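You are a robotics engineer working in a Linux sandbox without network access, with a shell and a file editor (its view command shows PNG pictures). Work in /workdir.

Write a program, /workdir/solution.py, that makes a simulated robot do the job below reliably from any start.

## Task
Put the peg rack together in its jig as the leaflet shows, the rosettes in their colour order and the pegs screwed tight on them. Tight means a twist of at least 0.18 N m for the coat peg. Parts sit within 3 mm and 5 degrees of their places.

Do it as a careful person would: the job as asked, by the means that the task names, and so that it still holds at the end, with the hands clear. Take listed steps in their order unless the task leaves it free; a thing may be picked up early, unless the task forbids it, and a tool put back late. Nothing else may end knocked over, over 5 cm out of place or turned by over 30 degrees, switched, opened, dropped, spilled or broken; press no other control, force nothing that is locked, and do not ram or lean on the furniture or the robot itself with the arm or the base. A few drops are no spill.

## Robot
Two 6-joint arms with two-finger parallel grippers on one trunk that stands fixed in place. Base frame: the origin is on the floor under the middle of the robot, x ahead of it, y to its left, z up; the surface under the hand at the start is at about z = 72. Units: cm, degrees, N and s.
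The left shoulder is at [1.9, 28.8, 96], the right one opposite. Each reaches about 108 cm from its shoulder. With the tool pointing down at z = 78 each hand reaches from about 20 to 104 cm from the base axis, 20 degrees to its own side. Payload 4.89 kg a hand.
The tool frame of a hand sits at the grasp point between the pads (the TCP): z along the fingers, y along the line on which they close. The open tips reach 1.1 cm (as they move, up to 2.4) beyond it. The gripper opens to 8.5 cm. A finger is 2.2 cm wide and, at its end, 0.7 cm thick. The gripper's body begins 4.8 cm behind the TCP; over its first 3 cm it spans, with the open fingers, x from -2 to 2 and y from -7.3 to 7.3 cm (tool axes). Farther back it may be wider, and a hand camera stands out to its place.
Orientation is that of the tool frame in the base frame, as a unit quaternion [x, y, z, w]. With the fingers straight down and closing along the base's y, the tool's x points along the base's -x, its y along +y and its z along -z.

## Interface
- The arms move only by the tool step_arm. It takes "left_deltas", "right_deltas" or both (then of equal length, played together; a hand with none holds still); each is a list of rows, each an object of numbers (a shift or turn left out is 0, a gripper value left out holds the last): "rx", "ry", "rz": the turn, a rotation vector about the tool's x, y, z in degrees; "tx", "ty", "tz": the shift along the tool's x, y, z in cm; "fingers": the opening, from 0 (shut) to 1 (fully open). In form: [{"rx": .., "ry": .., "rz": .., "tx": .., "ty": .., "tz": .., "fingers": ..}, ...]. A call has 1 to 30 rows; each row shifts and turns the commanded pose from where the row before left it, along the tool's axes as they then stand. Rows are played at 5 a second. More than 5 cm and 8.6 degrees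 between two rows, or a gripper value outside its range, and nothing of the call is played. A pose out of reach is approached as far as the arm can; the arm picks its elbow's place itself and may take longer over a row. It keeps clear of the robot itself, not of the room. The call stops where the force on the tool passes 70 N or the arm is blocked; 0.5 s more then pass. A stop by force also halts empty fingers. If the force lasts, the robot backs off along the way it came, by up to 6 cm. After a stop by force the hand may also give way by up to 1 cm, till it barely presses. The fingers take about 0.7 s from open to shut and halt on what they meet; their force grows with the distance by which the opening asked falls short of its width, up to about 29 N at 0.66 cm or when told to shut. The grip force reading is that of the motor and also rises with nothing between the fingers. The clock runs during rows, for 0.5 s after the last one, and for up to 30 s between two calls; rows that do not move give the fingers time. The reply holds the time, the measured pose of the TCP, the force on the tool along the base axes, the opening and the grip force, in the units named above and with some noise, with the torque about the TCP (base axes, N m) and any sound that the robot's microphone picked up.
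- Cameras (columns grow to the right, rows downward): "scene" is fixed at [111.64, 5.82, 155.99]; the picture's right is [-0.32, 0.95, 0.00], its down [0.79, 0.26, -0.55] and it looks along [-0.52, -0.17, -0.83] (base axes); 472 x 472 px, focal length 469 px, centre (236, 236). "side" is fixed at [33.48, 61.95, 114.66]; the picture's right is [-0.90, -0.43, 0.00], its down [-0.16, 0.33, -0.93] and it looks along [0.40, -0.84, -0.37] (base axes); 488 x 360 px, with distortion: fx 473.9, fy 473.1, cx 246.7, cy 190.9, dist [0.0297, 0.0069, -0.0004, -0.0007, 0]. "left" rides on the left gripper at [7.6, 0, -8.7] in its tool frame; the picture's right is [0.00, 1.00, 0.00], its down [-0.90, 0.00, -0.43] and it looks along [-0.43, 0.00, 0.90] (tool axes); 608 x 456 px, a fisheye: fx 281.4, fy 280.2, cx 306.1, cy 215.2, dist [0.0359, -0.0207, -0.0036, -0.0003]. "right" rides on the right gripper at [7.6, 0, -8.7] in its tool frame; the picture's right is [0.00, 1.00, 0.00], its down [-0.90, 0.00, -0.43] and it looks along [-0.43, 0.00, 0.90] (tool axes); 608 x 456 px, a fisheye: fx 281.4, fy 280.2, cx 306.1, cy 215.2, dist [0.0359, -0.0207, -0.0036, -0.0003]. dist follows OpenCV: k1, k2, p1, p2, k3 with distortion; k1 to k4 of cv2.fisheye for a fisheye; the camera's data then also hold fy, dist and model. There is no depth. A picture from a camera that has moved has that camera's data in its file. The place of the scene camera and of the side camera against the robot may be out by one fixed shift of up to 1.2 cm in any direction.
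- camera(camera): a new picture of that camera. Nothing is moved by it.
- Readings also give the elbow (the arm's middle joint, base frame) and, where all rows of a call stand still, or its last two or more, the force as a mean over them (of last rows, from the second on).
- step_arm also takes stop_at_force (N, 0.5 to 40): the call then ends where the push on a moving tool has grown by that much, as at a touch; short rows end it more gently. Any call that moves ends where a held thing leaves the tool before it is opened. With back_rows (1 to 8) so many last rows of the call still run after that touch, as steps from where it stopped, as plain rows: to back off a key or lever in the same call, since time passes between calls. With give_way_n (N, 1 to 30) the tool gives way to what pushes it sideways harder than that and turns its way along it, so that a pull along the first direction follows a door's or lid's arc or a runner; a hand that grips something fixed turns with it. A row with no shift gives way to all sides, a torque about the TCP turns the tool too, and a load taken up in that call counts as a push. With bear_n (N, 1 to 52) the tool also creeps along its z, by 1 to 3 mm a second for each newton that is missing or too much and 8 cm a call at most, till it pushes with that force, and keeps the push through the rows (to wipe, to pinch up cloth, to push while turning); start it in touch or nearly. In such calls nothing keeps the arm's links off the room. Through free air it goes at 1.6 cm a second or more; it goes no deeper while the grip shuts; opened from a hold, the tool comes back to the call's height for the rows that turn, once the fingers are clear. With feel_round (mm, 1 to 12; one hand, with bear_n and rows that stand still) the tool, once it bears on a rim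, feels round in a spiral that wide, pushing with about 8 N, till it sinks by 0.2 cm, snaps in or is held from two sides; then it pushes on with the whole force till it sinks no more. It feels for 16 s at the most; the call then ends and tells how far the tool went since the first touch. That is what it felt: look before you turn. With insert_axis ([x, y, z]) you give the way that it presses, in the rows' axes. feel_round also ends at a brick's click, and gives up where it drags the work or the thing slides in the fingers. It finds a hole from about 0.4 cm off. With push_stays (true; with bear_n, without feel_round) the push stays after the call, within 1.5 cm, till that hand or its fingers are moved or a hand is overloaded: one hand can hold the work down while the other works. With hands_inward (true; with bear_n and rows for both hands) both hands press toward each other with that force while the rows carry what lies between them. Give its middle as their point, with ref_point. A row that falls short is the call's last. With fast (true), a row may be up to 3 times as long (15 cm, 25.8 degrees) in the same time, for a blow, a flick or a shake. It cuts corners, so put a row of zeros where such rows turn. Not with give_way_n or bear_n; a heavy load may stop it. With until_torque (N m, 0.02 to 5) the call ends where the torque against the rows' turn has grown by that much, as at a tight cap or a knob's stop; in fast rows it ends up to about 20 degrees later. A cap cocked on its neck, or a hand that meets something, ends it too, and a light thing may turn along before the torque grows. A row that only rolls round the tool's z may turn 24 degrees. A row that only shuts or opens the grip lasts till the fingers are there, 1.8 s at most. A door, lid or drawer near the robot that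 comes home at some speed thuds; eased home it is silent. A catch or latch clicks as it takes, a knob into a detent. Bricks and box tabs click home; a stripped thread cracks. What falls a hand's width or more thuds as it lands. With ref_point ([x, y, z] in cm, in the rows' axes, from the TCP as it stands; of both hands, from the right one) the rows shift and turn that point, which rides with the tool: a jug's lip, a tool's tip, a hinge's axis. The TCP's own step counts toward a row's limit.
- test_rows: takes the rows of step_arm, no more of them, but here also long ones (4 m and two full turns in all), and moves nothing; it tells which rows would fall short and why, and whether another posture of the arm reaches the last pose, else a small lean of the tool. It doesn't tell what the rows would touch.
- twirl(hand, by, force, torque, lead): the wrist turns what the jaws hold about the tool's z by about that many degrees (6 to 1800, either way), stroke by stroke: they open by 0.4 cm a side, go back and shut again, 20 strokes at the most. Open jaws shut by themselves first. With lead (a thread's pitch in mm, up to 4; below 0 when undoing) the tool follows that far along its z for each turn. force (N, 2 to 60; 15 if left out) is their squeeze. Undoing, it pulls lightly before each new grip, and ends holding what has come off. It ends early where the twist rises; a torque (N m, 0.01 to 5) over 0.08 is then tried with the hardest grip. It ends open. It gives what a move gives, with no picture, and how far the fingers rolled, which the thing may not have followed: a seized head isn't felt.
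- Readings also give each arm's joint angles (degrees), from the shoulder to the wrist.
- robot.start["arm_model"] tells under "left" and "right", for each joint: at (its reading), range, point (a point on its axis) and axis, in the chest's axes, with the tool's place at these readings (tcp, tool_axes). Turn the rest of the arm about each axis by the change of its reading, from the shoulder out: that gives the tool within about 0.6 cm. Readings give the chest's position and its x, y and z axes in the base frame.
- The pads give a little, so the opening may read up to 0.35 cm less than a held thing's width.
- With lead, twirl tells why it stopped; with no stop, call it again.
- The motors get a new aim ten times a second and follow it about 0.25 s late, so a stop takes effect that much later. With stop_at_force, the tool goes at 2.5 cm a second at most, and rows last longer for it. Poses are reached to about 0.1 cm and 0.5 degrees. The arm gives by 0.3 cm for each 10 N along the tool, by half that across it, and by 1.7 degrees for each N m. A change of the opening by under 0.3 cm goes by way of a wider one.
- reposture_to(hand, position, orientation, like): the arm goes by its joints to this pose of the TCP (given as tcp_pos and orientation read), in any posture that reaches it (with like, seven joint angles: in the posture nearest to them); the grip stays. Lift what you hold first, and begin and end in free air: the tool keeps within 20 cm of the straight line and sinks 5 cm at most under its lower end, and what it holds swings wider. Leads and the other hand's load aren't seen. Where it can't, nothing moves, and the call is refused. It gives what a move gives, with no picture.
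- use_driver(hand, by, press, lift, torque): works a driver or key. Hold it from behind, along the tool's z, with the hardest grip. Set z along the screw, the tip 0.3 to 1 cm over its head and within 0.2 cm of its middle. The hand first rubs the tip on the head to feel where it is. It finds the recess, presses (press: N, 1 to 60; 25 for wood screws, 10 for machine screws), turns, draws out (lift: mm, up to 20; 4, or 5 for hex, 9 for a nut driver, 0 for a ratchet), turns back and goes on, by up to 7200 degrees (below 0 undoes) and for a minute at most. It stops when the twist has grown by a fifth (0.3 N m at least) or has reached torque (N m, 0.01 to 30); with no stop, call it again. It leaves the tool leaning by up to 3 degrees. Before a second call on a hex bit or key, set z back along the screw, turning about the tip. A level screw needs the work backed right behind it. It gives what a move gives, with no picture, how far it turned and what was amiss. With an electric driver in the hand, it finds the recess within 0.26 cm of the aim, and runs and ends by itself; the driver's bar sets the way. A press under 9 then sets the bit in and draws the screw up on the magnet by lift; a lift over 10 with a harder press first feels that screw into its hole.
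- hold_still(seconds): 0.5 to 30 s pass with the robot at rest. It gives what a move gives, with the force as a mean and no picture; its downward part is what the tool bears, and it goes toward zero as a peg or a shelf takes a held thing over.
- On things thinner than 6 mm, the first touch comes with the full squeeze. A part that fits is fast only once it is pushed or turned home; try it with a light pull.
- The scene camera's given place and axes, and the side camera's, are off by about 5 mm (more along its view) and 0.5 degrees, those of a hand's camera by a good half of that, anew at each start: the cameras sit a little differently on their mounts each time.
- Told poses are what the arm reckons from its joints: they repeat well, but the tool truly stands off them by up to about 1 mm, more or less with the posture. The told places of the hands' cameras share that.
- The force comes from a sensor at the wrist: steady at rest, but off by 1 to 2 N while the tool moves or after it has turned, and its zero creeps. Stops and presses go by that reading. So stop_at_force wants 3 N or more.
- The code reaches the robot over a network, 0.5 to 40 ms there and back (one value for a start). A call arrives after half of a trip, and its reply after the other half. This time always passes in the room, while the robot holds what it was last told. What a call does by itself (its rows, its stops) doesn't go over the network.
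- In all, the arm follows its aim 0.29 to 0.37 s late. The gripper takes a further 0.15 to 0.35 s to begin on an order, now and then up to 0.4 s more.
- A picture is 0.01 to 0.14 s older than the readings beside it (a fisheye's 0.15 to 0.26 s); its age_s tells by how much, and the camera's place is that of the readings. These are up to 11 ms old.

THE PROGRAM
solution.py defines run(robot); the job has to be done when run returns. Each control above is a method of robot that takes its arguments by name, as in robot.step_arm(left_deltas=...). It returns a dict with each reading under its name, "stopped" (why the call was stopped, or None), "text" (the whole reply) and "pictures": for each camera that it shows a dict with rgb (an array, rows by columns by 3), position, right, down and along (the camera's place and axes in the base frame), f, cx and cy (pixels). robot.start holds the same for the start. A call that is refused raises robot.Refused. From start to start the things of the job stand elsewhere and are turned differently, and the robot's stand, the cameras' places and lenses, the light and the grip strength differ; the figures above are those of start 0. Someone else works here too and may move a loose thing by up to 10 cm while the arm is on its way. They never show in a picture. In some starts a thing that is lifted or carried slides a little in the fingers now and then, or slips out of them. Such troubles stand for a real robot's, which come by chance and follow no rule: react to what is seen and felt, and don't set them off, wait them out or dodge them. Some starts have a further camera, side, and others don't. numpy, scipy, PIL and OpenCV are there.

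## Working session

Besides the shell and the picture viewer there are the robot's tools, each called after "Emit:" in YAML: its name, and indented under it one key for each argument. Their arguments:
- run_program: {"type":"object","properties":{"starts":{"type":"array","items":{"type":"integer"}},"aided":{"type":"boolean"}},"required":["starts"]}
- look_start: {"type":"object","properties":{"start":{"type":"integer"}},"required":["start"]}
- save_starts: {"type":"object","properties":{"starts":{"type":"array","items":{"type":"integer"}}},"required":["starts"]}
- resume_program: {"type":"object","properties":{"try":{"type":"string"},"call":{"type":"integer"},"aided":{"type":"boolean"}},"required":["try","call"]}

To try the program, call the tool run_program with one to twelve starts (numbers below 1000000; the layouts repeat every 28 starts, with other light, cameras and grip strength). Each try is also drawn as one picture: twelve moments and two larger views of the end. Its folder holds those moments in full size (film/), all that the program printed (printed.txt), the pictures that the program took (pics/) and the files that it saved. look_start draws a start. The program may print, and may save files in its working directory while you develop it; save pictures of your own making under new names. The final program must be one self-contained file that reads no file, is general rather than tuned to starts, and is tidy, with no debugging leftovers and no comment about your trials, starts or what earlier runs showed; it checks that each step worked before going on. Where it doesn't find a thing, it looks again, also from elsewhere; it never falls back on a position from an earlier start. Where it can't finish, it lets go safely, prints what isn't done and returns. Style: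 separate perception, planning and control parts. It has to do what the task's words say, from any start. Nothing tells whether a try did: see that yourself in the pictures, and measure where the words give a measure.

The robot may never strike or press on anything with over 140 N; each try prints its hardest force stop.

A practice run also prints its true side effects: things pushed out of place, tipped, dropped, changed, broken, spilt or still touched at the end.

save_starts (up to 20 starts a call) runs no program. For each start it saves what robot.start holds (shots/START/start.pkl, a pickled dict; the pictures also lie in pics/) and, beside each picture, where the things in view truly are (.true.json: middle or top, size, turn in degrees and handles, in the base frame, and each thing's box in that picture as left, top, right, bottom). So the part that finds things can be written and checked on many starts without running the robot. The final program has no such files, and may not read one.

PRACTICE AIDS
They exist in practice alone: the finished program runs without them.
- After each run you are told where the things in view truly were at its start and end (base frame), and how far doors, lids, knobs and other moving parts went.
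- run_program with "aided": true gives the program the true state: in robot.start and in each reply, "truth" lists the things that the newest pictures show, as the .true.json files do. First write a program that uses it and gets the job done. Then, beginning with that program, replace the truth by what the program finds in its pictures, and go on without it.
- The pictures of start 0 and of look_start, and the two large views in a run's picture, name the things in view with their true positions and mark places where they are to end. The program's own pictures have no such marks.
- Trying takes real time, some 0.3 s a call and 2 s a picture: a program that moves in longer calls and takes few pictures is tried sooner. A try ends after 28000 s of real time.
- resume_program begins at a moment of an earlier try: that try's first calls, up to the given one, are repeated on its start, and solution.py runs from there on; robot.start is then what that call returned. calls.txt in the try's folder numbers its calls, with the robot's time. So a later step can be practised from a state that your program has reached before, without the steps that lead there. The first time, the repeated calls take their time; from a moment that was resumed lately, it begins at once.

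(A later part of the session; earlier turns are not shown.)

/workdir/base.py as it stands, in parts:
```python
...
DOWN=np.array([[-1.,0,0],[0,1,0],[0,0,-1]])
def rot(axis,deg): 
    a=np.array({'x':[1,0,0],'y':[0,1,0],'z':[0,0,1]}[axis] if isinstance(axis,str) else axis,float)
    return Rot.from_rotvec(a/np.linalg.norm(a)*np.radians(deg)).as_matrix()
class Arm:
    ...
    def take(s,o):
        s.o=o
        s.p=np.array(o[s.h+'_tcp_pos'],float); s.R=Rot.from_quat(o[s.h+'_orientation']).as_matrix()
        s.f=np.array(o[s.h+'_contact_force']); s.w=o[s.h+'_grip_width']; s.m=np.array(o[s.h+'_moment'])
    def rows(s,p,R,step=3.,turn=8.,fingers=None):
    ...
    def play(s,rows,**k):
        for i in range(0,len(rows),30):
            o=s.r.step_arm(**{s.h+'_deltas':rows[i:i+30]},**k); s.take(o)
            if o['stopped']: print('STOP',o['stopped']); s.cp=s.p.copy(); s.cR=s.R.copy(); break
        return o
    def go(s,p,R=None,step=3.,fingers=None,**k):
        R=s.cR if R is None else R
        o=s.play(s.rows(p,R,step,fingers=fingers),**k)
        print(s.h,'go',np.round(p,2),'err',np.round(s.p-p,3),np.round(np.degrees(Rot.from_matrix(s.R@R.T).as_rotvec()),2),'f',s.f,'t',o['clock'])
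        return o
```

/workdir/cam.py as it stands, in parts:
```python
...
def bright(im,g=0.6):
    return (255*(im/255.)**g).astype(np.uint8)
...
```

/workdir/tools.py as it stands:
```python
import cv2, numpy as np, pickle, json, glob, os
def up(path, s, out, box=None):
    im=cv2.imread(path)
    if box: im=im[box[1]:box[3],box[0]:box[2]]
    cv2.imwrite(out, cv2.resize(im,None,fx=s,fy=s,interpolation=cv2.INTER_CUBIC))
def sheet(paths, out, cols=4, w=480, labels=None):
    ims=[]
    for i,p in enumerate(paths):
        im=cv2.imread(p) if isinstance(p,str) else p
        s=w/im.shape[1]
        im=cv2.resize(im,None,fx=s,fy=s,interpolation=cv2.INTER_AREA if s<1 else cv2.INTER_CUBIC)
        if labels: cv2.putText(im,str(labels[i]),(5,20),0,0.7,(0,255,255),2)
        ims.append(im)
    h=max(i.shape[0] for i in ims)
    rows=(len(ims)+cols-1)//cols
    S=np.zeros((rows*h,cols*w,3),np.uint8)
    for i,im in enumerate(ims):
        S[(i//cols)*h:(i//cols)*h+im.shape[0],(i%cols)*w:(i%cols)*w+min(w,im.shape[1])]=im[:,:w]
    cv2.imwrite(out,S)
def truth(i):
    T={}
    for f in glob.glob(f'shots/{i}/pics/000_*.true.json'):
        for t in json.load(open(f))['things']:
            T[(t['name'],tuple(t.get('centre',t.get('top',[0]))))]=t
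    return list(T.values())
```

View /workdir/tmp/a.png

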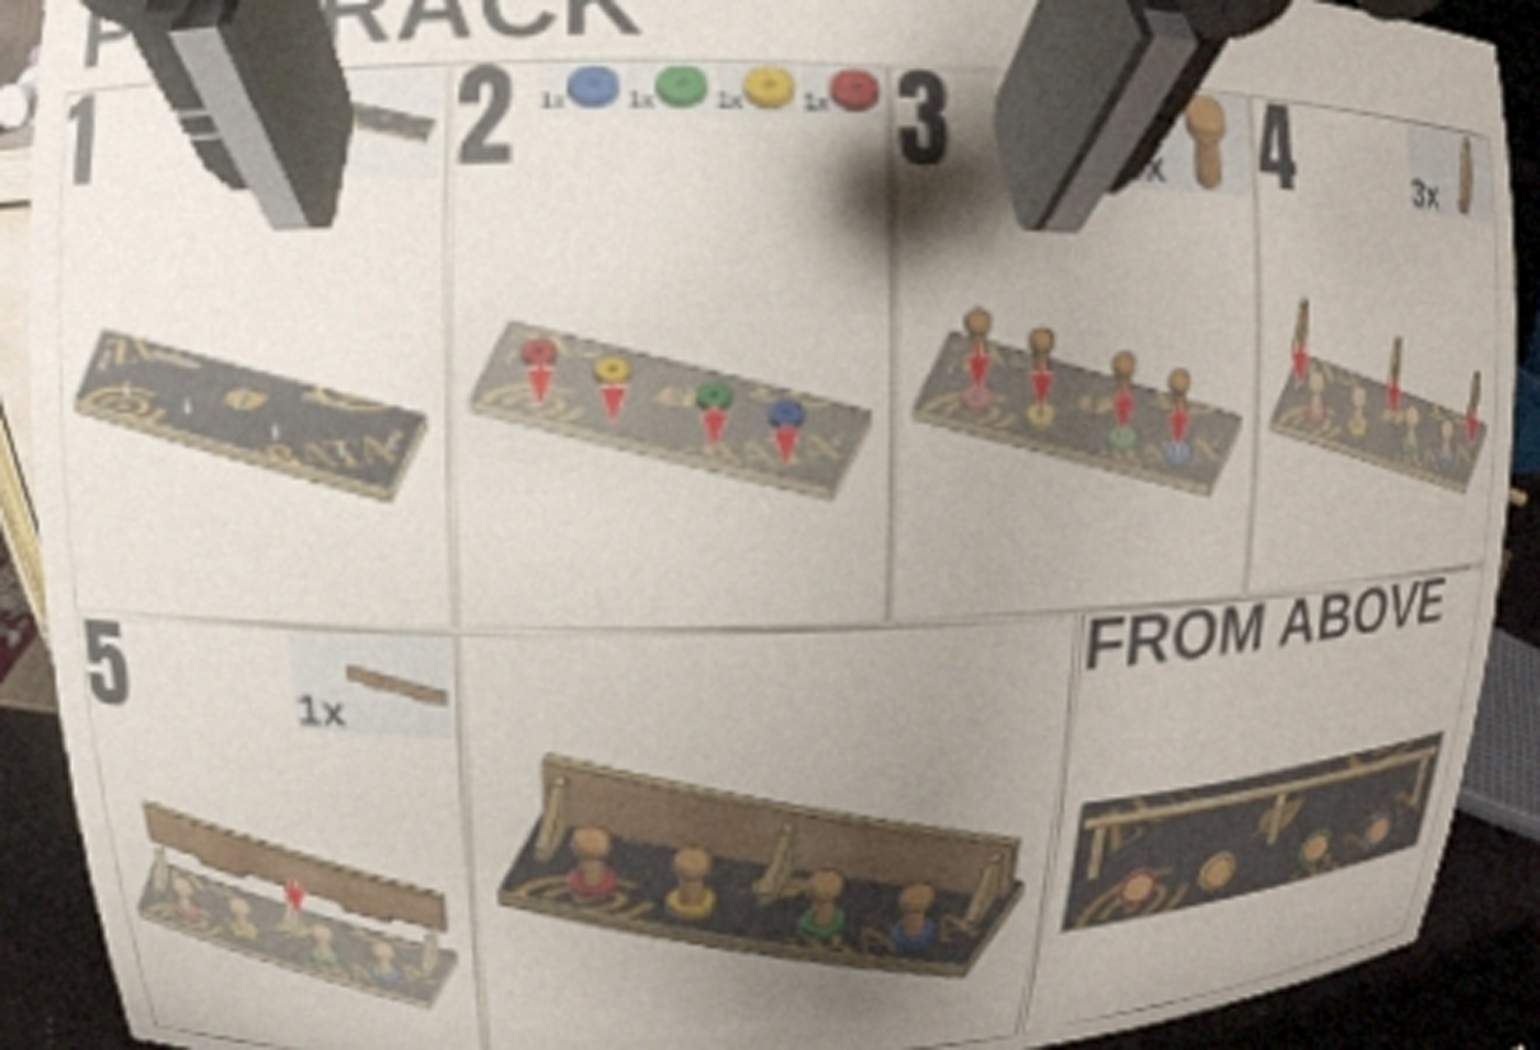

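View /workdir/tmp/b.png

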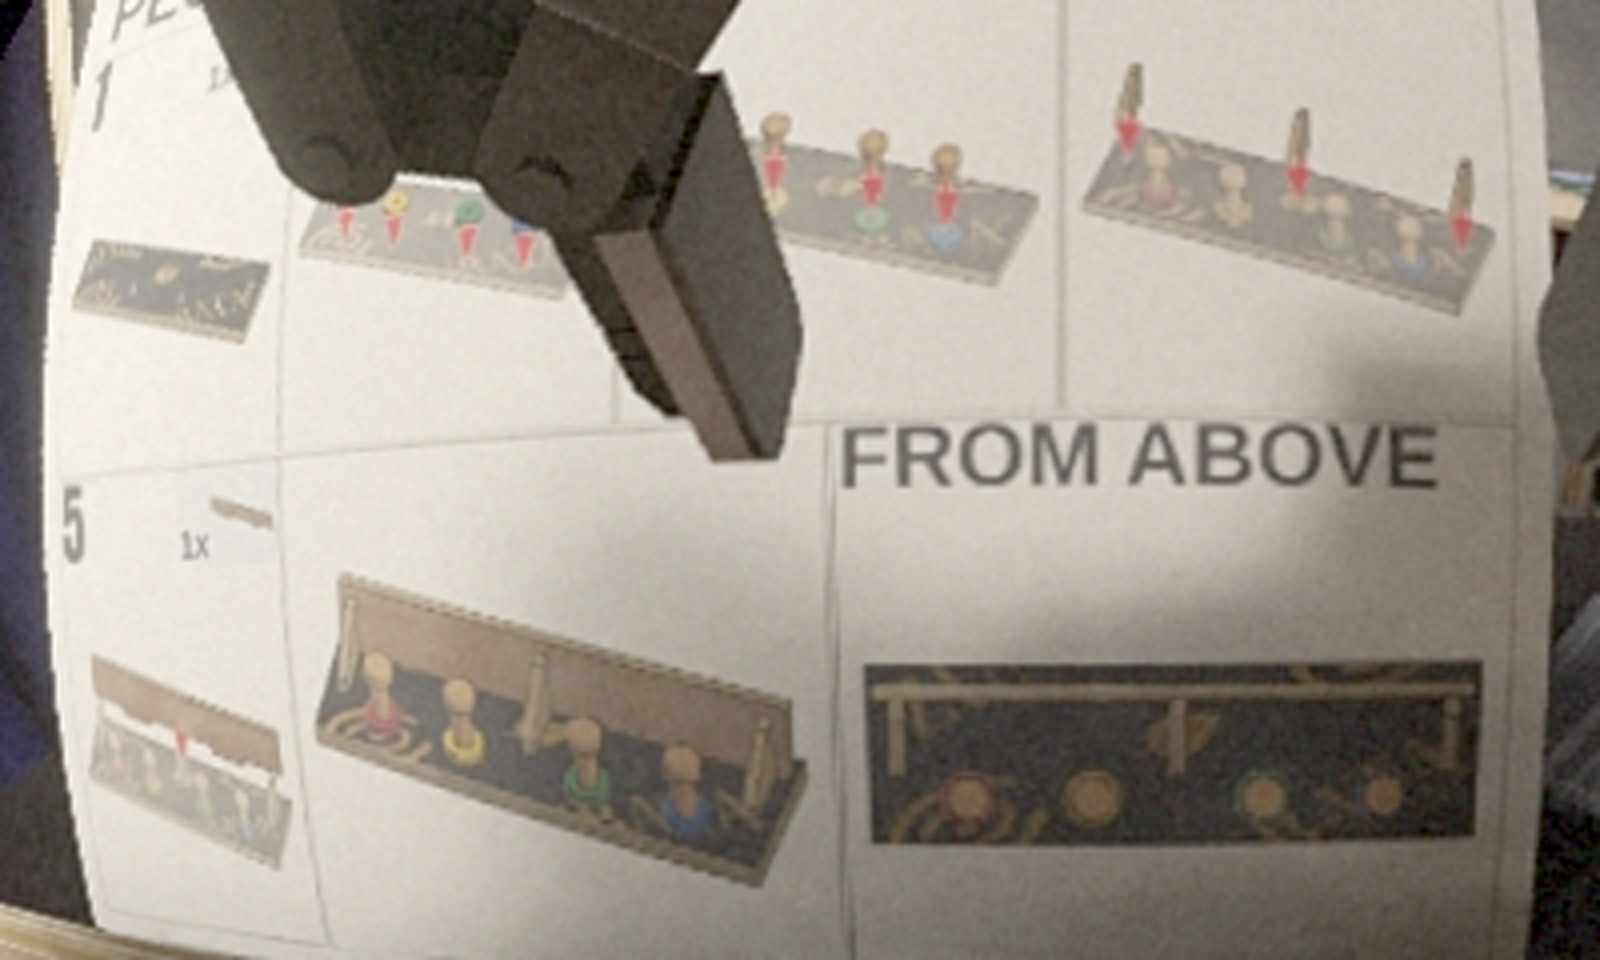

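View /workdir/tmp/c.png

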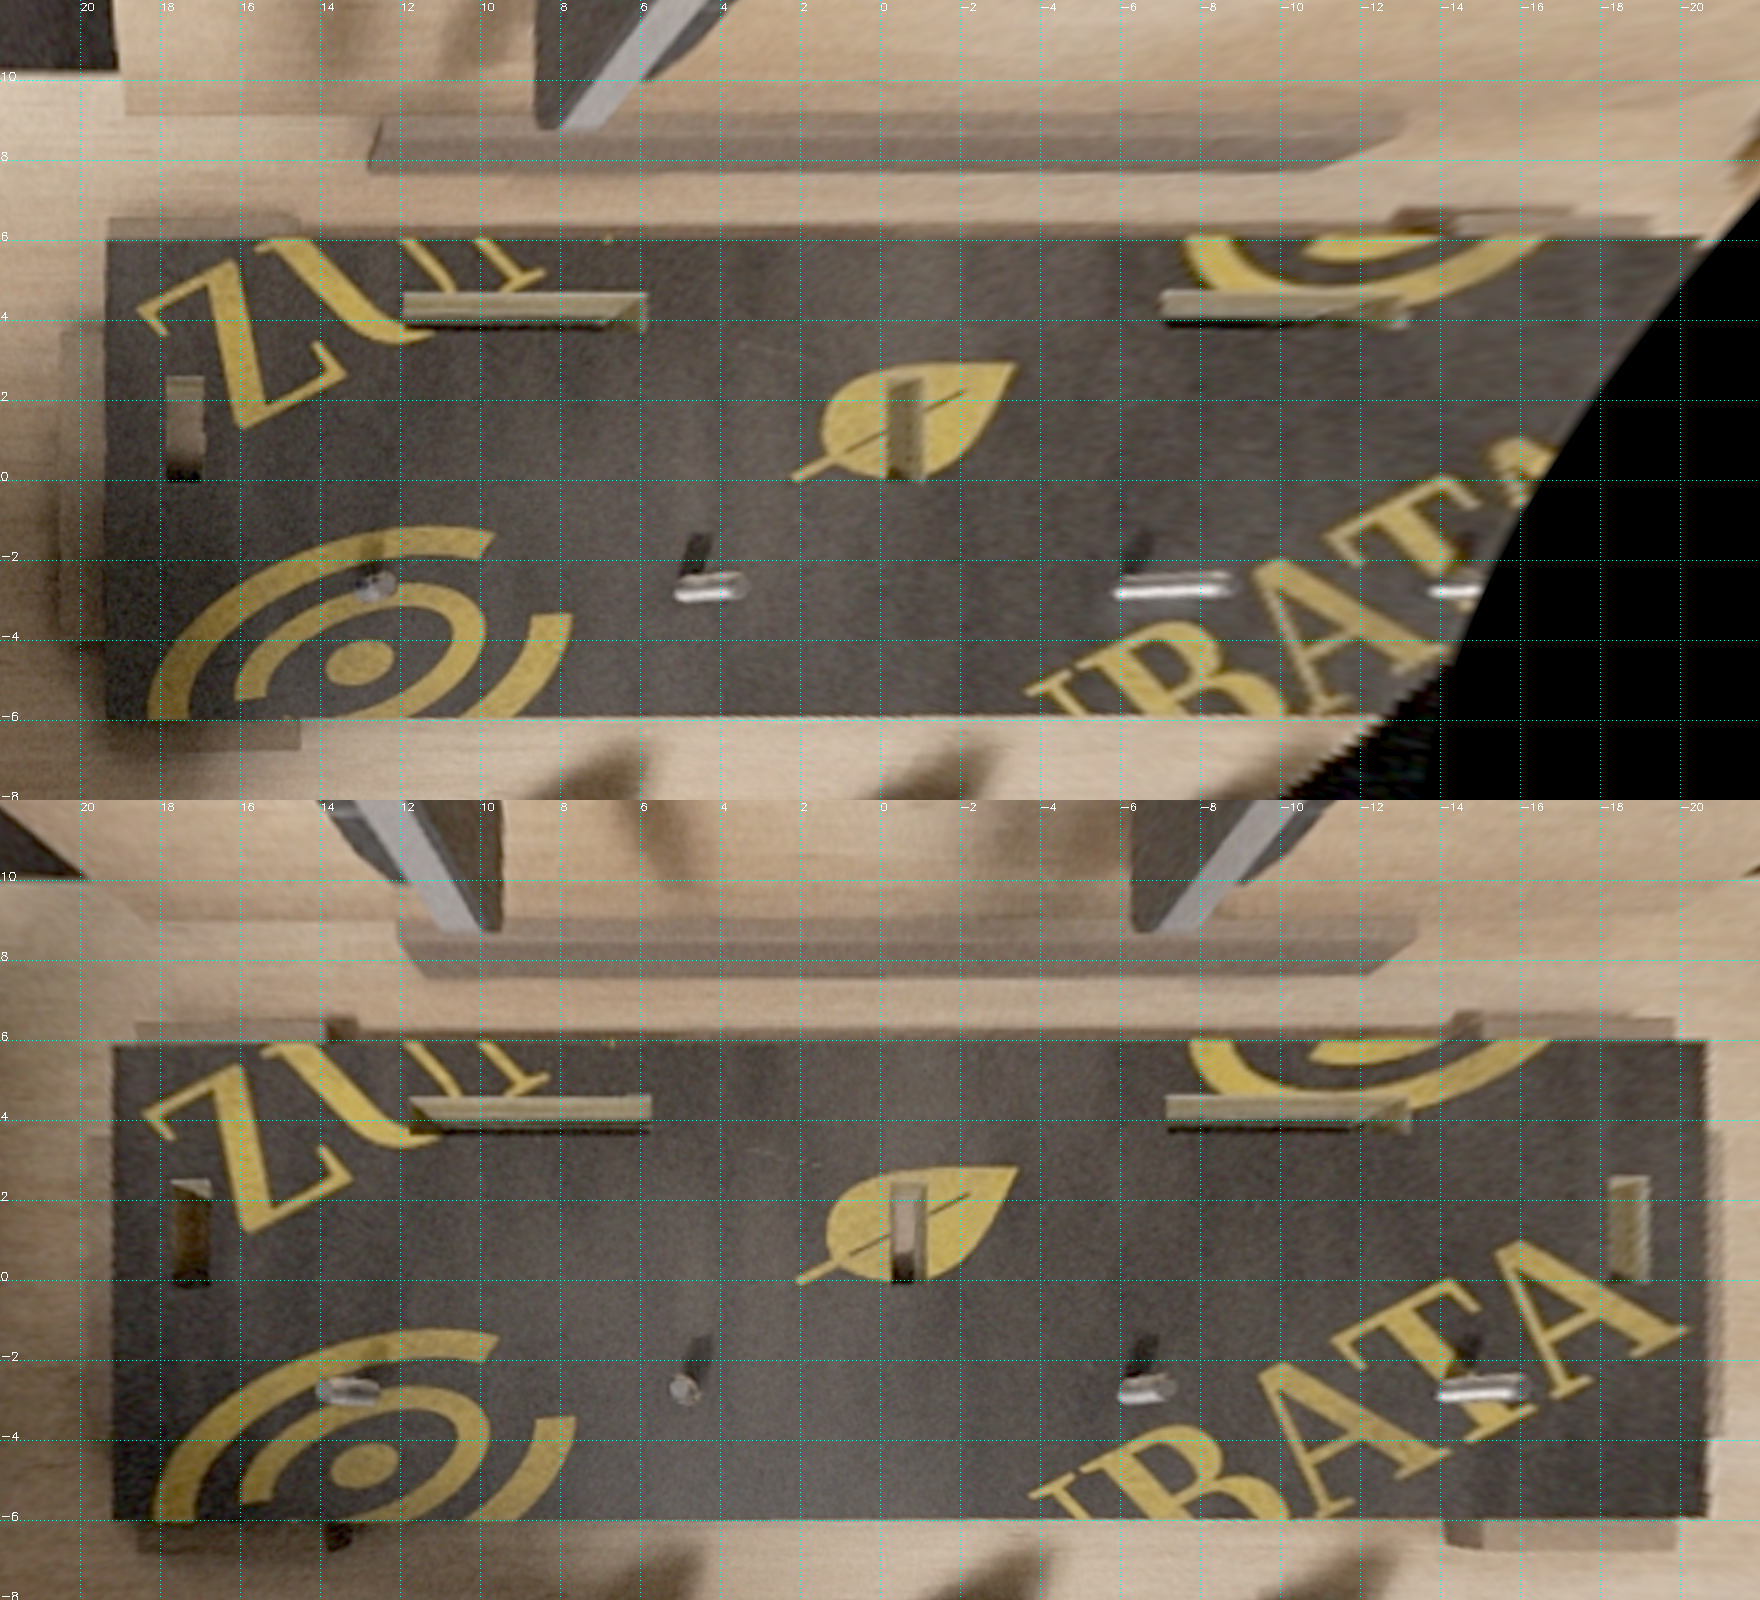

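```bash
cd /workdir && cat base.py > solution.py; cat >> solution.py <<'E'
def short(o,h):
    return ' | '.join(l for l in o['text'].split('\n') if not l.startswith(('left_' if h=='right' else 'right_','chest',h+'_joint',h+'_elbow')) and 'joints allow' not in l)
def tr(o,name):
    return [(t['centre'],t.get('tilt'),t.get('yaw')) for t in o.get('truth',{}) if name in t['name']] if isinstance(o.get('truth'),list) else o.get('truth')
def run(robot):
    import time
    L=Arm(robot,'left');Rr=Arm(robot,'right')
    c=np.array([73.5,-8,0])
    Rr.go([55,-45,105])
    for i in range(4):
        L.play([{}]*3); print(L.p,L.o['left_orientation'],L.f,L.m,L.w)
    for i in range(3):
        p=robot.camera(camera='left')['pictures']['left']; print(p['position'],p['along'],p['right'])
    for i in range(6):
        L.go(L.cp+[0.03,0,0])
    for i in range(4):
        L.go(L.cp+[0,0,-4]);
    for i in range(3):
        L.play([{}]); print(L.p-L.cp,L.o['left_orientation'],L.f,L.m,L.w)
    # touch heights
    L.go(c+[0,8,82],DOWN,fingers=0.)
    o=L.go(c+[0,8,76],step=.2,stop_at_force=3); print(short(o,'left'))
    o=L.play([{}]*3); print(short(o,'left'))
    L.go(c+[0,8,84])
    L.go(c+[-10,19,84]);L.go(c+[-10,19,77])
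    o=L.go(c+[-10,19,74.5],step=.1,stop_at_force=3); print(short(o,'left'))
    o=L.play([{}]*3); print(short(o,'left'))
    L.go(c+[-10,19,84])
    L.go(c+[1,27,82],fingers=.65)
    L.go(c+[1,27,76.35])
    o=L.play([{'fingers':0.}]); print(short(o,'left'))
    L.go(c+[1,27,81]);L.play([{}]*2)
    o=robot.camera(camera='left'); print(tr(o,'red'))
    L.go(c+[-2.7,13.5,81])
    o=L.go(c+[-2.7,13.5,79.5]);print(tr(o,'red'))
    L.play([{}]*2)
    o=robot.camera(camera='left'); print(tr(o,'red'))
    o=L.go(c+[-2.7,13.5,76.5],step=.15,stop_at_force=4); print(short(o,'left'));print(tr(o,'red'))
    o=robot.camera(camera='left'); print(tr(o,'red'))
    o=L.play([{}]*3,bear_n=10,feel_round=4); print(short(o,'left'));print(tr(o,'red'))
    o=robot.camera(camera='left'); print(tr(o,'red'))
    o=robot.test_rows(left_deltas=[{'tz':-10},{'tx':-30},{'tx':30}]); print(o)
E
```

```text
(no output)
```

Emit:
run_program:
  starts: [0]
  aided: true

```text
start 0: the program ran to its end; ended at 61 s after 45 calls; force stops 0; side effects: pr red is still touched; picture: runs/005_start0/film.png
truly, at the start (base frame, cm): red rosette middle [74.5, 19.0, 74.3], turned -90.0 degrees; yellow rosette middle [62.5, 19.0, 74.3], turned -90.0 degrees; green rosette middle [80.5, 19.0, 74.3], turned -90.0 degrees; blue rosette middle [68.5, 19.0, 74.3], turned -90.0 degrees; shelf bracket middle [61.5, 1.0, 76.5], turned -90.0 degrees; shelf bracket middle [61.5, -8.0, 76.5], turned -90.0 degrees; shelf bracket middle [61.5, -17.0, 76.5], turned -90.0 degrees; rack shelf middle [83.3, -8.0, 77.1], turned -90.0 degrees; coat peg middle [61.7, -39.5, 75.7], turned 100.0 degrees; coat peg middle [74.9, -36.6, 75.7], turned -34.0 degrees; coat peg middle [56.7, -31.6,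 74.8], turned 90.0 degrees; coat peg middle [82.1, -33.5, 75.7], turned -86.0 degrees; rack back middle [73.5, -8.0, 74.7], turned -90.0 degrees; rack jig middle [71.5, -8.0, 73.3], turned -90.0 degrees
truly, at the end (base frame, cm): red rosette middle [70.6, 5.4, 75.1], turned -90.0 degrees; yellow rosette middle [62.5, 19.0, 74.3], turned -90.0 degrees; green rosette middle [80.5, 19.0, 74.3], turned -90.0 degrees; blue rosette middle [68.5, 19.0, 74.3], turned -90.0 degrees; shelf bracket middle [61.5, 1.0, 76.5], turned -90.0 degrees; shelf bracket middle [61.5, -8.0, 76.5], turned -90.0 degrees; shelf bracket middle [61.5, -17.0, 76.5], turned -90.0 degrees; rack shelf middle [83.3, -8.0, 77.1], turned -90.0 degrees; coat peg middle [61.7, -39.5, 75.7], turned 100.0 degrees; coat peg middle [74.9, -36.6, 75.7], turned -34.0 degrees; coat peg middle [56.7, -31.6, 74.8], turned 90.0 degrees; coat peg middle [82.1, -33.5, 75.7], turned -86.0 degrees; rack jig middle [71.5, -8.0, 73.3], turned -90.0 degrees; rack back middle [73.5, -8.1, 74.7], turned -90.0 degrees; rack leaflet middle [99.5, -3.4, 86.2], turned -89.0 degrees; sanding block middle [85.0, 31.5, 73.5], turned -2.0 degrees
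d fall short: row 2, 3 (row 2: joint 3 at its end (1 is at the shoulder); short by 10.7 cm and 0.0 degrees; another posture of the arm reaches the last pose)', 'left hand would fall short': 'row 2, 3 (row 2: joint 3 at its end (1 is at the shoulder); short by 10.7 cm and 0.0 degrees; another posture of the arm reaches the last pose)', 'truth': [{'name': 'red rosette', 'centre': [70.6, 5.4, 75.1], 'size': [3.6, 3.6, 0.8], 'yaw': -90.0, 'tilt': 0, 'foot_top_z': [74.7, 75.5]}, {'name': 'yellow rosette', 'centre': [62.5, 19.0, 74.3], 'size': [3.6, 3.6, 0.8], 'yaw': -90.0, 'tilt': 0, 'foot_top_z': [73.9, 74.7]}, {'name': 'green rosette', 'centre': [80.5, 19.0, 74.3], 'size': [3.6, 3.6, 0.8], 'yaw': -90.0, 'tilt': 0, 'foot_top_z': [73.9, 74.7]}, {'name': 'blue rosette', 'centre': [68.5, 19.0, 74.3], 'size': [3.6, 3.6, 0.8], 'yaw': -90.0, 'tilt': 0, 'foot_top_z': [73.9, 74.7]}, {'name': 'shelf bracket', 'centre': [61.5, 1.0, 76.5], 'size': [4.8, 0.9, 7.2], 'yaw': -90.0, 'tilt': 0, 'foot_top_z': [72.9, 80.1]}, {'name': 'shelf bracket', 'centre': [61.5, -8.0, 76.5], 'size': [4.8, 0.9, 7.2], 'yaw': -90.0, 'tilt': 0, 'foot_top_z': [72.9, 80.1]}, {'name': 'shelf bracket', 'centre': [61.5, -17.0, 76.5], 'size': [4.8, 0.9, 7.2], 'yaw': -90.0, 'tilt': 0, 'foot_top_z': [72.9, 80.1]}, {'name': 'rack shelf', 'centre': [83.3, -8.0, 77.1], 'size': [39.0, 0.9, 8.4], 'yaw': -90.0, 'tilt': 0, 'foot_top_z': [72.9, 81.3]}, {'name': 'coat peg', 'centre': [61.7, -39.5, 75.7], 'size': [2.8, 2.8, 5.6], 'yaw': 100.0, 'tilt': 0, 'foot_top_z': [72.9, 78.5]}, {'name': 'coat peg', 'centre': [74.9, -36.6, 75.7], 'size': [2.8, 2.8, 5.6], 'yaw': -34.0, 'tilt': 0, 'foot_top_z': [72.9, 78.5]}, {'name': 'coat peg', 'centre': [56.7, -31.6, 74.8], 'size': [2.8, 2.8, 5.6], 'yaw': 90.0, 'tilt': 0, 'foot_top_z': [72.0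, 77.6]}, {'name': 'coat peg', 'centre': [82.1, -33.5, 75.7], 'size': [2.8, 2.8, 5.6], 'yaw': -86.0, 'tilt': 0, 'foot_top_z': [72.9, 78.5]}, {'name': 'rack jig', 'centre': [71.5, -8.0, 73.3], 'size': [64.0, 27.0, 2.7], 'yaw': -90.0, 'tilt': 0, 'foot_top_z': [72.0, 74.7]}, {'name': 'rack back', 'centre': [73.5, -8.1, 74.7], 'size': [40.0, 12.0, 3.6], 'yaw': -90.0, 'tilt': 0, 'foot_top_z': [72.9, 76.5]}, {'name': 'rack leaflet', 'centre': [99.5, -3.4, 86.2], 'size': [42.0, 15.5, 28.3], 'yaw': -89.0, 'tilt': 0, 'foot_top_z': [72.0, 100.3]}, {'name': 'sanding block', 'centre': [85.0, 31.5, 73.5], 'size': [11.0, 6.2, 3.0], 'yaw': -2.0, 'tilt': 0, 'foot_top_z': [72.0, 75.0]}], 'pictures': {}}
```

```bash
cd /workdir; cat $(ls -d runs/*|tail -1)/printed.txt | head -45| cut -c1-600
```

```text
right go [ 55 -45 105] err [ 0.02 -0.05  0.11] [ 0.11 -0.11  0.  ] f [-0.2  0.7 -0.3] t 2.3
[ 54.57  12.95 107.58] [0.0, 1.0, 0.0, 0.0] [ 0.   0.2 -0.2] [-0.03 -0.01  0.01] 8.51
[ 54.57  12.95 107.58] [0.0, 1.0, 0.0, 0.0] [ 0.   0.3 -0.3] [-0.04 -0.01  0.  ] 8.51
[ 54.57  12.95 107.58] [0.0, 1.0, 0.0, 0.0] [ 0.3  0.  -0.5] [-0.02  0.03 -0.01] 8.51
[ 54.57  12.95 107.58] [0.0, 1.0, 0.0, 0.0] [ 0.1  0.5 -0.3] [-0.09  0.02  0.  ] 8.51
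[ 46.91  12.96 116.26] [ 4.303e-01 -5.000e-04 -9.027e-01] [ 8.e-04  1.e+00 -2.e-04]
[ 46.91  12.96 116.26] [ 4.303e-01 -5.000e-04 -9.027e-01] [ 8.e-04  1.e+00 -2.e-04]
[ 46.91  12.96 116.26] [ 4.302e-01 -5.000e-04 -9.027e-01] [ 7.e-04  1.e+00 -2.e-04]
left go [ 54.6   12.96 107.58] err [-0.03 -0.01  0.  ] [0. 0. 0.] f [0.  0.  0.1] t 8.3
left go [ 54.63  12.96 107.58] err [-0.06 -0.01  0.  ] [0. 0. 0.] f [0. 0. 0.] t 9.2
left go [ 54.66  12.96 107.58] err [-0.02  0.02  0.  ] [0. 0. 0.] f [-0.2  0.1  0. ] t 10.0
left go [ 54.69  12.96 107.58] err [-0.05  0.02  0.01] [0. 0. 0.] f [ 0.   0.5 -0.2] t 10.9
left go [ 54.72  12.96 107.58] err [-0.08  0.02  0.  ] [0. 0. 0.] f [ 0.   0.3 -0.3] t 11.7
left go [ 54.75  12.96 107.58] err [-0.03  0.06  0.02] [0. 0. 0.] f [-0.2 -0.2 -0.2] t 12.6
left go [ 54.75  12.96 103.58] err [-0.02  0.04  0.03] [0. 0. 0.] f [ 0.3  0.2 -0.2] t 13.6
left go [54.75 12.96 99.58] err [-0.06  0.01  0.03] [0. 0. 0.] f [-0.1 -0.1  0.3] t 14.7
left go [54.75 12.96 95.58] err [-0.01  0.01 -0.02] [0. 0. 0.] f [ 0.2  0.4 -0.1] t 15.7
left go [54.75 12.96 91.58] err [-0.03  0.01 -0.03] [0. 0. 0.] f [-0.2 -0.1 -0.4] t 16.8
[-0.02  0.01 -0.01] [0.0, 1.0, 0.0, 0.0] [ 0.1 -0.1 -0.5] [0.   0.01 0.01] 8.51
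[-0.01  0.01 -0.01] [0.0, 1.0, 0.0, 0.0] [-0.1  0.   0. ] [-0.02 -0.02  0.01] 8.51
[-0.01  0.01 -0.01] [0.0, 1.0, 0.0, 0.0] [ 0.1  0.1 -0.3] [-0.03  0.02  0.01] 8.51
left go [73.5  0.  82. ] err [-0.04 -0.02  0.02] [-0.23  0.23  0.  ] f [ 0.1 -0.3  0.1] t 21.8
STOP stopped in row 27 (left hand): the force on the tool changed by as much as was asked; the commanded pose now lies on the row's line, as far along as the tool got
left go [73.5  0.  76. ] err [-0.08 -0.01  1.07] [-0.23  0.11  0.  ] f [ 0.3 -0.2  0.6] t 27.7
clock: 27.7 | left_tcp_pos: [73.42, -0.01, 77.07] | left_orientation: [0.0, 1.0, -0.002, -0.001] | left_contact_force: [0.3, -0.2, 0.6] | left_moment: [0.04, 0.03, 0.0] | left_grip_width: 0.0 | left_gripper_force: 23.5 | stopped in row 27 (left hand): the force on the tool changed by as much as was asked; the commanded pose now lies on the row's line, as far along as the tool got
clock: 29.0 | left_tcp_pos: [73.42, -0.01, 77.08] | left_orientation: [0.0, 1.0, -0.003, -0.001] | left_contact_force: [0.3, 0.2, 0.4] | left_mean force: [0.2, 0.01, 0.4] | left_moment: [-0.02, 0.05, 0.0] | left_grip_width: 0.0 | left_gripper_force: 23.7
left go [73.5  0.  84. ] err [0.01 0.02 0.06] [-0.11 -0.11  0.  ] f [-0.3  0.1 -0.3] t 30.2
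left go [63.5 11.  84. ] err [-0.04 -0.03  0.02] [ 0.11 -0.23  0.  ] f [ 0.4 -0.2 -0.1] t 31.9
left go [63.5 11.  77. ] err [ 0.01  0.04 -0.05] [ 0.34  0.   -0.  ] f [ 0.8 -0.4  0.3] t 33.1
STOP stopped in row 20 (left hand): the force on the tool changed by as much as was asked; the commanded pose now lies on the row's line, as far along as the tool got
left go [63.5 11.  74.5] err [0.03 0.01 0.78] [ 0.34 -0.11 -0.  ] f [-0.1  0.1  0.3] t 37.6
clock: 37.6 | left_tcp_pos: [63.53, 11.01, 75.28] | left_orientation: [0.0, 1.0, 0.001, 0.0] | left_contact_force: [-0.1, 0.1, 0.3] | left_moment: [-0.01, -0.01, 0.0] | left_grip_width: 0.0 | left_gripper_force: 19.0 | stopped in row 20 (left hand): the force on the tool changed by as much as was asked; the commanded pose now lies on the row's line, as far along as the tool got
clock: 38.9 | left_tcp_pos: [63.53, 11.01, 75.29] | left_orientation: [0.0, 1.0, 0.0, 0.0] | left_contact_force: [-0.2, 0.4, 0.1] | left_mean force: [-0.14, 0.25, 0.17] | left_moment: [-0.06, -0.02, 0.0] | left_grip_width: 0.0 | left_gripper_force: 23.2
left go [63.5 11.  84. ] err [-0.03  0.03 -0.02] [-0.11  0.    0.  ] f [-0.4  0.4 -0.1] t 40.1
left go [74.5 19.  82. ] err [0.01 0.   0.01] [-0.11  0.23  0.  ] f [-0.1  0.2 -0.6] t 41.8
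left go [74.5  19.   76.35] err [0.   0.   0.06] [0.   0.11 0.  ] f [-0.5  0.  -0.2] t 42.8
clock: 44.3 | left_tcp_pos: [74.49, 19.0, 76.4] | left_orientation: [0.0, 1.0, 0.001, -0.001] | left_contact_force: [-0.3, 0.1, -0.1] | left_mean force: [-0.27, 0.32, -0.19] | left_moment: [-0.01, -0.06, -0.02] | left_grip_width: 3.6 | left_gripper_force: 28.6
left go [74.5 19.  81. ] err [-0.04  0.   -0.02] [0.   0.11 0.  ] f [-0.4  0.1 -0.7] t 45.3
[([74.5, 19.0, 78.9], 0, -90.0)]
left go [70.8  5.5 81. ] err [-0.01 -0.04  0.01] [-0.34  0.    0.  ] f [-0.2  0.4 -0.7] t 48.1
left go [70.8  5.5 79.5] err [ 0.   -0.03  0.1 ] [-0.34 -0.11 -0.  ] f [-0.5  0.1 -0.1] t 48.9
[([70.8, 5.5, 77.5], 0, -90.0)]
[([70.8, 5.5, 77.5], 0, -90.0)]
STOP stopped in row 6 (left hand): the force on the tool changed by as much as was asked; the commanded pose now lies on the row's line, as far along as the tool got
left go [70.8  5.5 76.5] err [-0.01 -0.02  2.45] [-0.34  0.    0.  ] f [ 0.7  0.1 -0.2] t 51.8
```

```bash
cd /workdir && cat $(ls -d runs/*|tail -1)/printed.txt | tail -n +46| cut -c1-900; python3 -c "
from tools import *
f=sorted(glob.glob('runs/005_start0/pics/*left.png'))[-4:]
from cam import *
sheet([bright(cv2.imread(p)[::-1,::-1].copy()) for p in f],'tmp/a.png',2,800)
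"
```

```text
clock: 51.8 | left_tcp_pos: [70.79, 5.48, 78.95] | left_orientation: [0.0, 1.0, -0.002, 0.0] | left_contact_force: [0.7, 0.1, -0.2] | left_moment: [-0.03, 0.11, 0.01] | left_grip_width: 3.6 | left_gripper_force: 29.3 | stopped in row 6 (left hand): the force on the tool changed by as much as was asked; the commanded pose now lies on the row's line, as far along as the tool got
[([70.8, 5.5, 76.8], 0, -90.0)]
[([70.8, 5.5, 76.8], 0, -90.0)]
STOP stopped in row 3 (left hand): it sank and bears again, or is held from two sides; the commanded pose is now the measured one
clock: 60.5 | left_tcp_pos: [70.56, 5.38, 77.1] | left_orientation: [-0.001, 1.0, 0.001, 0.004] | left_contact_force: [0.7, -0.2, 0.6] | left_mean force: [-0.59, 0.29, 6.75] | left_moment: [0.02, 0.04, -0.01] | left_grip_width: 3.6 | left_gripper_force: 28.4 | the left tool went since the first touch: [-0.19, -0.12, -0.08] | stopped in row 3 (left hand): it sank and bears again, or is held from two sides; the commanded pose is now the measured one
[([70.6, 5.4, 75.1], 0, -90.0)]
[([70.6, 5.4, 75.1], 0, -90.0)]
{'stopped': None, 'text': 'left hand would fall short: row 2, 3 (row 2: joint 3 at its end (1 is at the shoulder); short by 10.7 cm and 0.0 degrees; another posture of the arm reaches the last pose)', 'left hand would fall short': 'row 2, 3 (row 2: joint 3 at its end (1 is at the shoulder); short by 10.7 cm and 0.0 degrees; another posture of the arm reaches the last pose)', 'truth': [{'name': 'red rosette', 'centre': [70.6, 5.4, 75.1], 'size': [3.6, 3.6, 0.8], 'yaw': -90.0, 'tilt': 0, 'foot_top_z': [74.7, 75.5]}, {'name': 'yellow rosette', 'centre': [62.5, 19.0, 74.3], 'size': [3.6, 3.6, 0.8], 'yaw': -90.0, 'tilt': 0, 'foot_top_z': [73.9, 74.7]}, {'name': 'green rosette', 'centre': [80.5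, 19.0, 74.3], 'size': [3.6, 3.6, 0.8], 'yaw': -90.0, 'tilt': 0, 'foot_top_z': [73.9, 74.7]}, {'name': 'blue rosette', 'centre': [68.5, 19.0, 74.3], 'size': [3.6, 3.6, 0.8], 'yaw': -90.0, 'tilt': 0, 'foo
```

View /workdir/tmp/a.png

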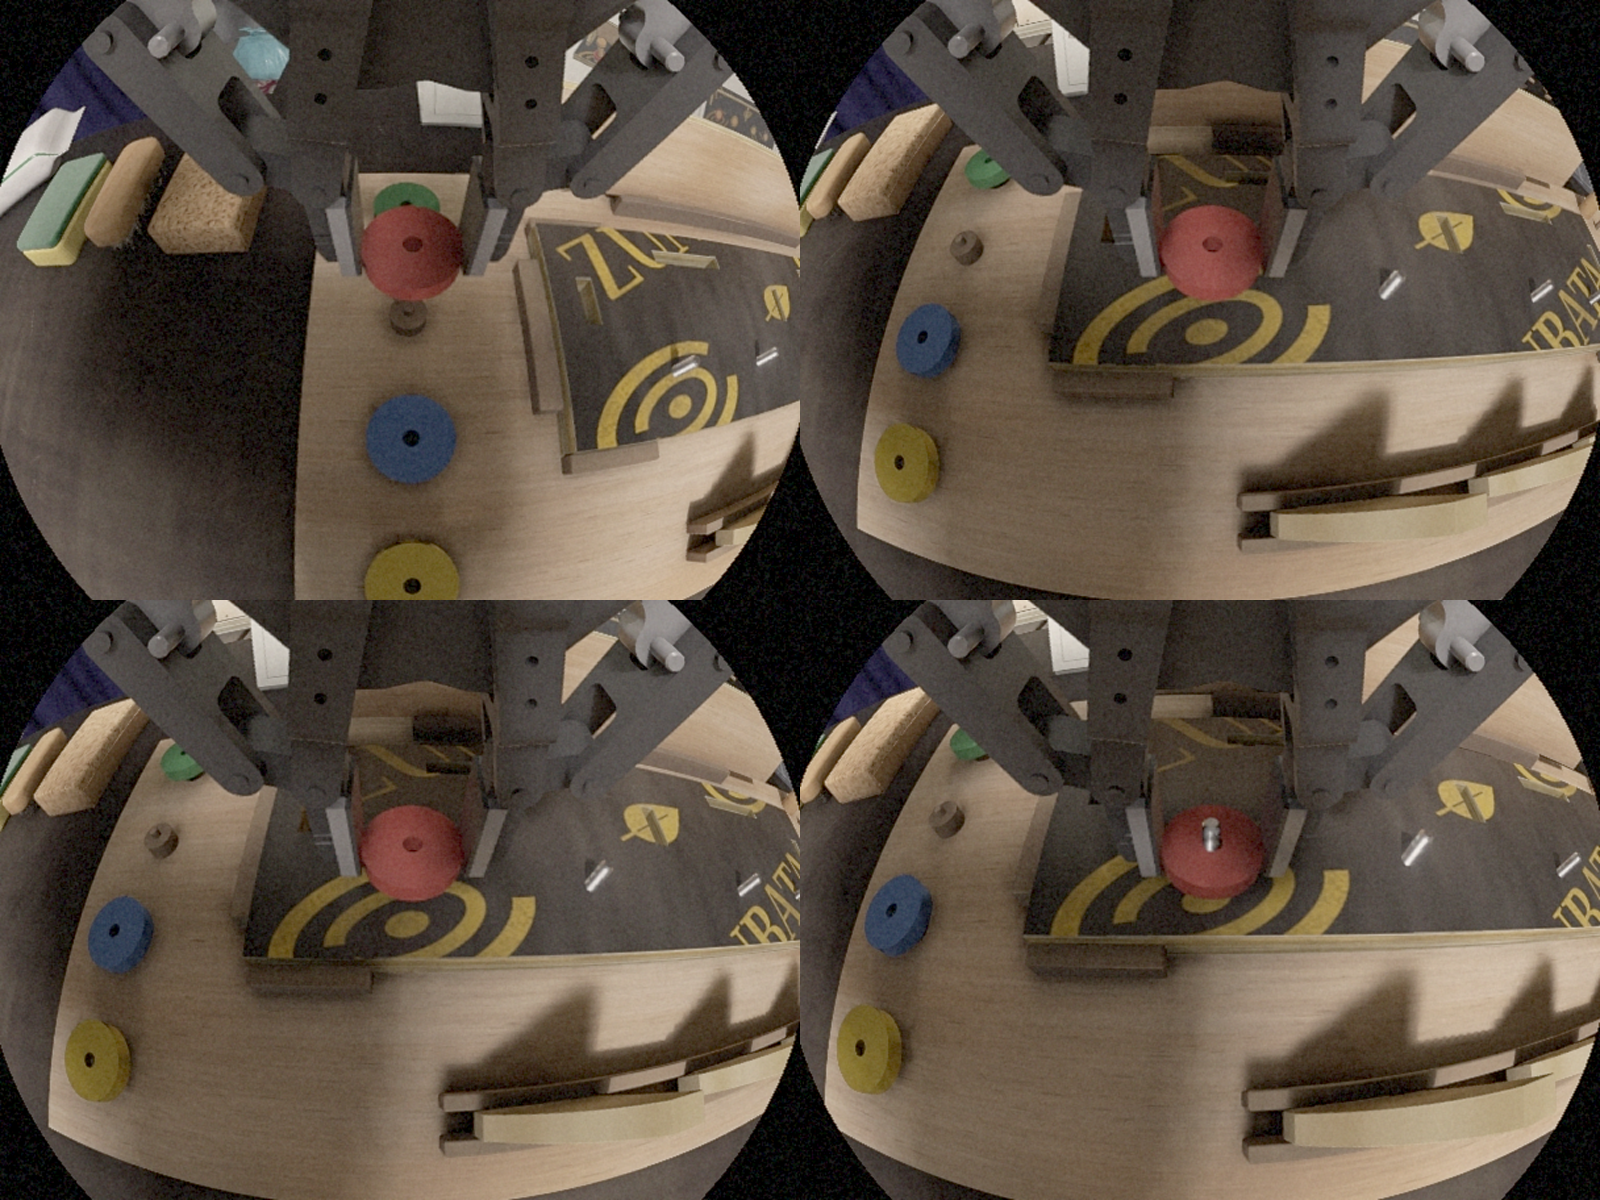

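```bash
cd /workdir && cat >> base.py <<'E'
def short(o,h):
    return ' | '.join(l for l in o['text'].split('\n') if not l.startswith(('left_' if h=='right' else 'right_','chest',h+'_joint',h+'_elbow')) and 'joints allow' not in l).replace(h+'_','')
def tr(o,name):
    return [(t['centre'],t.get('tilt'),t.get('yaw')) for t in o.get('truth',{}) if name in t['name']]
def both(robot,L,R,pl,Rl,pr,Rr,still=2):
    a=L.rows(pl,Rl,4.);b=R.rows(pr,Rr,4.)
    n=max(len(a),len(b))+still
    a+=[{}]*(n-len(a));b+=[{}]*(n-len(b))
    for i in range(0,n,30):
        o=robot.step_arm(left_deltas=a[i:i+30],right_deltas=b[i:i+30])
        if o['stopped']: print(o['stopped'])
    L.take(o);R.take(o)
    for A in (L,R):
        if np.linalg.norm(A.p-A.cp)>.4: print('short',A.h,A.p-A.cp,o['text'][-300:]); A.cp=A.p.copy();A.cR=A.R.copy()
    return o
E
cat base.py > solution.py; cat >> solution.py <<'E'
def run(robot):
    import time
    t0=time.time()
    L=Arm(robot,'left');R=Arm(robot,'right')
    c=np.array(tr(robot.start,'rack shelf')[0][0])-[9.8,0,77.1]
    shots=[];tp=0;tm=0
    for (x,y,z,yaw) in [(0,18,100,0),(0,18,90,0),(0,18,90,-90),(0,18,90,90),(0,30,92,0),(-9,30,92,0),(10,30,92,0),(-9,16,92,0)]:
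        t=time.time()
        o=both(robot,L,R,c+[x,y,z],rot('z',-yaw)@DOWN,c+[x,-y,z],rot('z',yaw)@DOWN)
        tm+=time.time()-t;t=time.time()
        for h in ('left','right'):
            p=robot.camera(camera=h)['pictures'][h]; p['hand']=h; p['tcp']=o[h+'_tcp_pos'];p['quat']=o[h+'_orientation'];p['q']=o[h+'_joint angles'];shots.append(p)
        tp+=time.time()-t
    pickle.dump(dict(shots=shots,c=c,start=robot.start),open('shots.pkl','wb'))
    print('wall',t0,time.time()-t0,'move',tm,'pics',tp,o['clock'])
E
```

```text
(no output)
```

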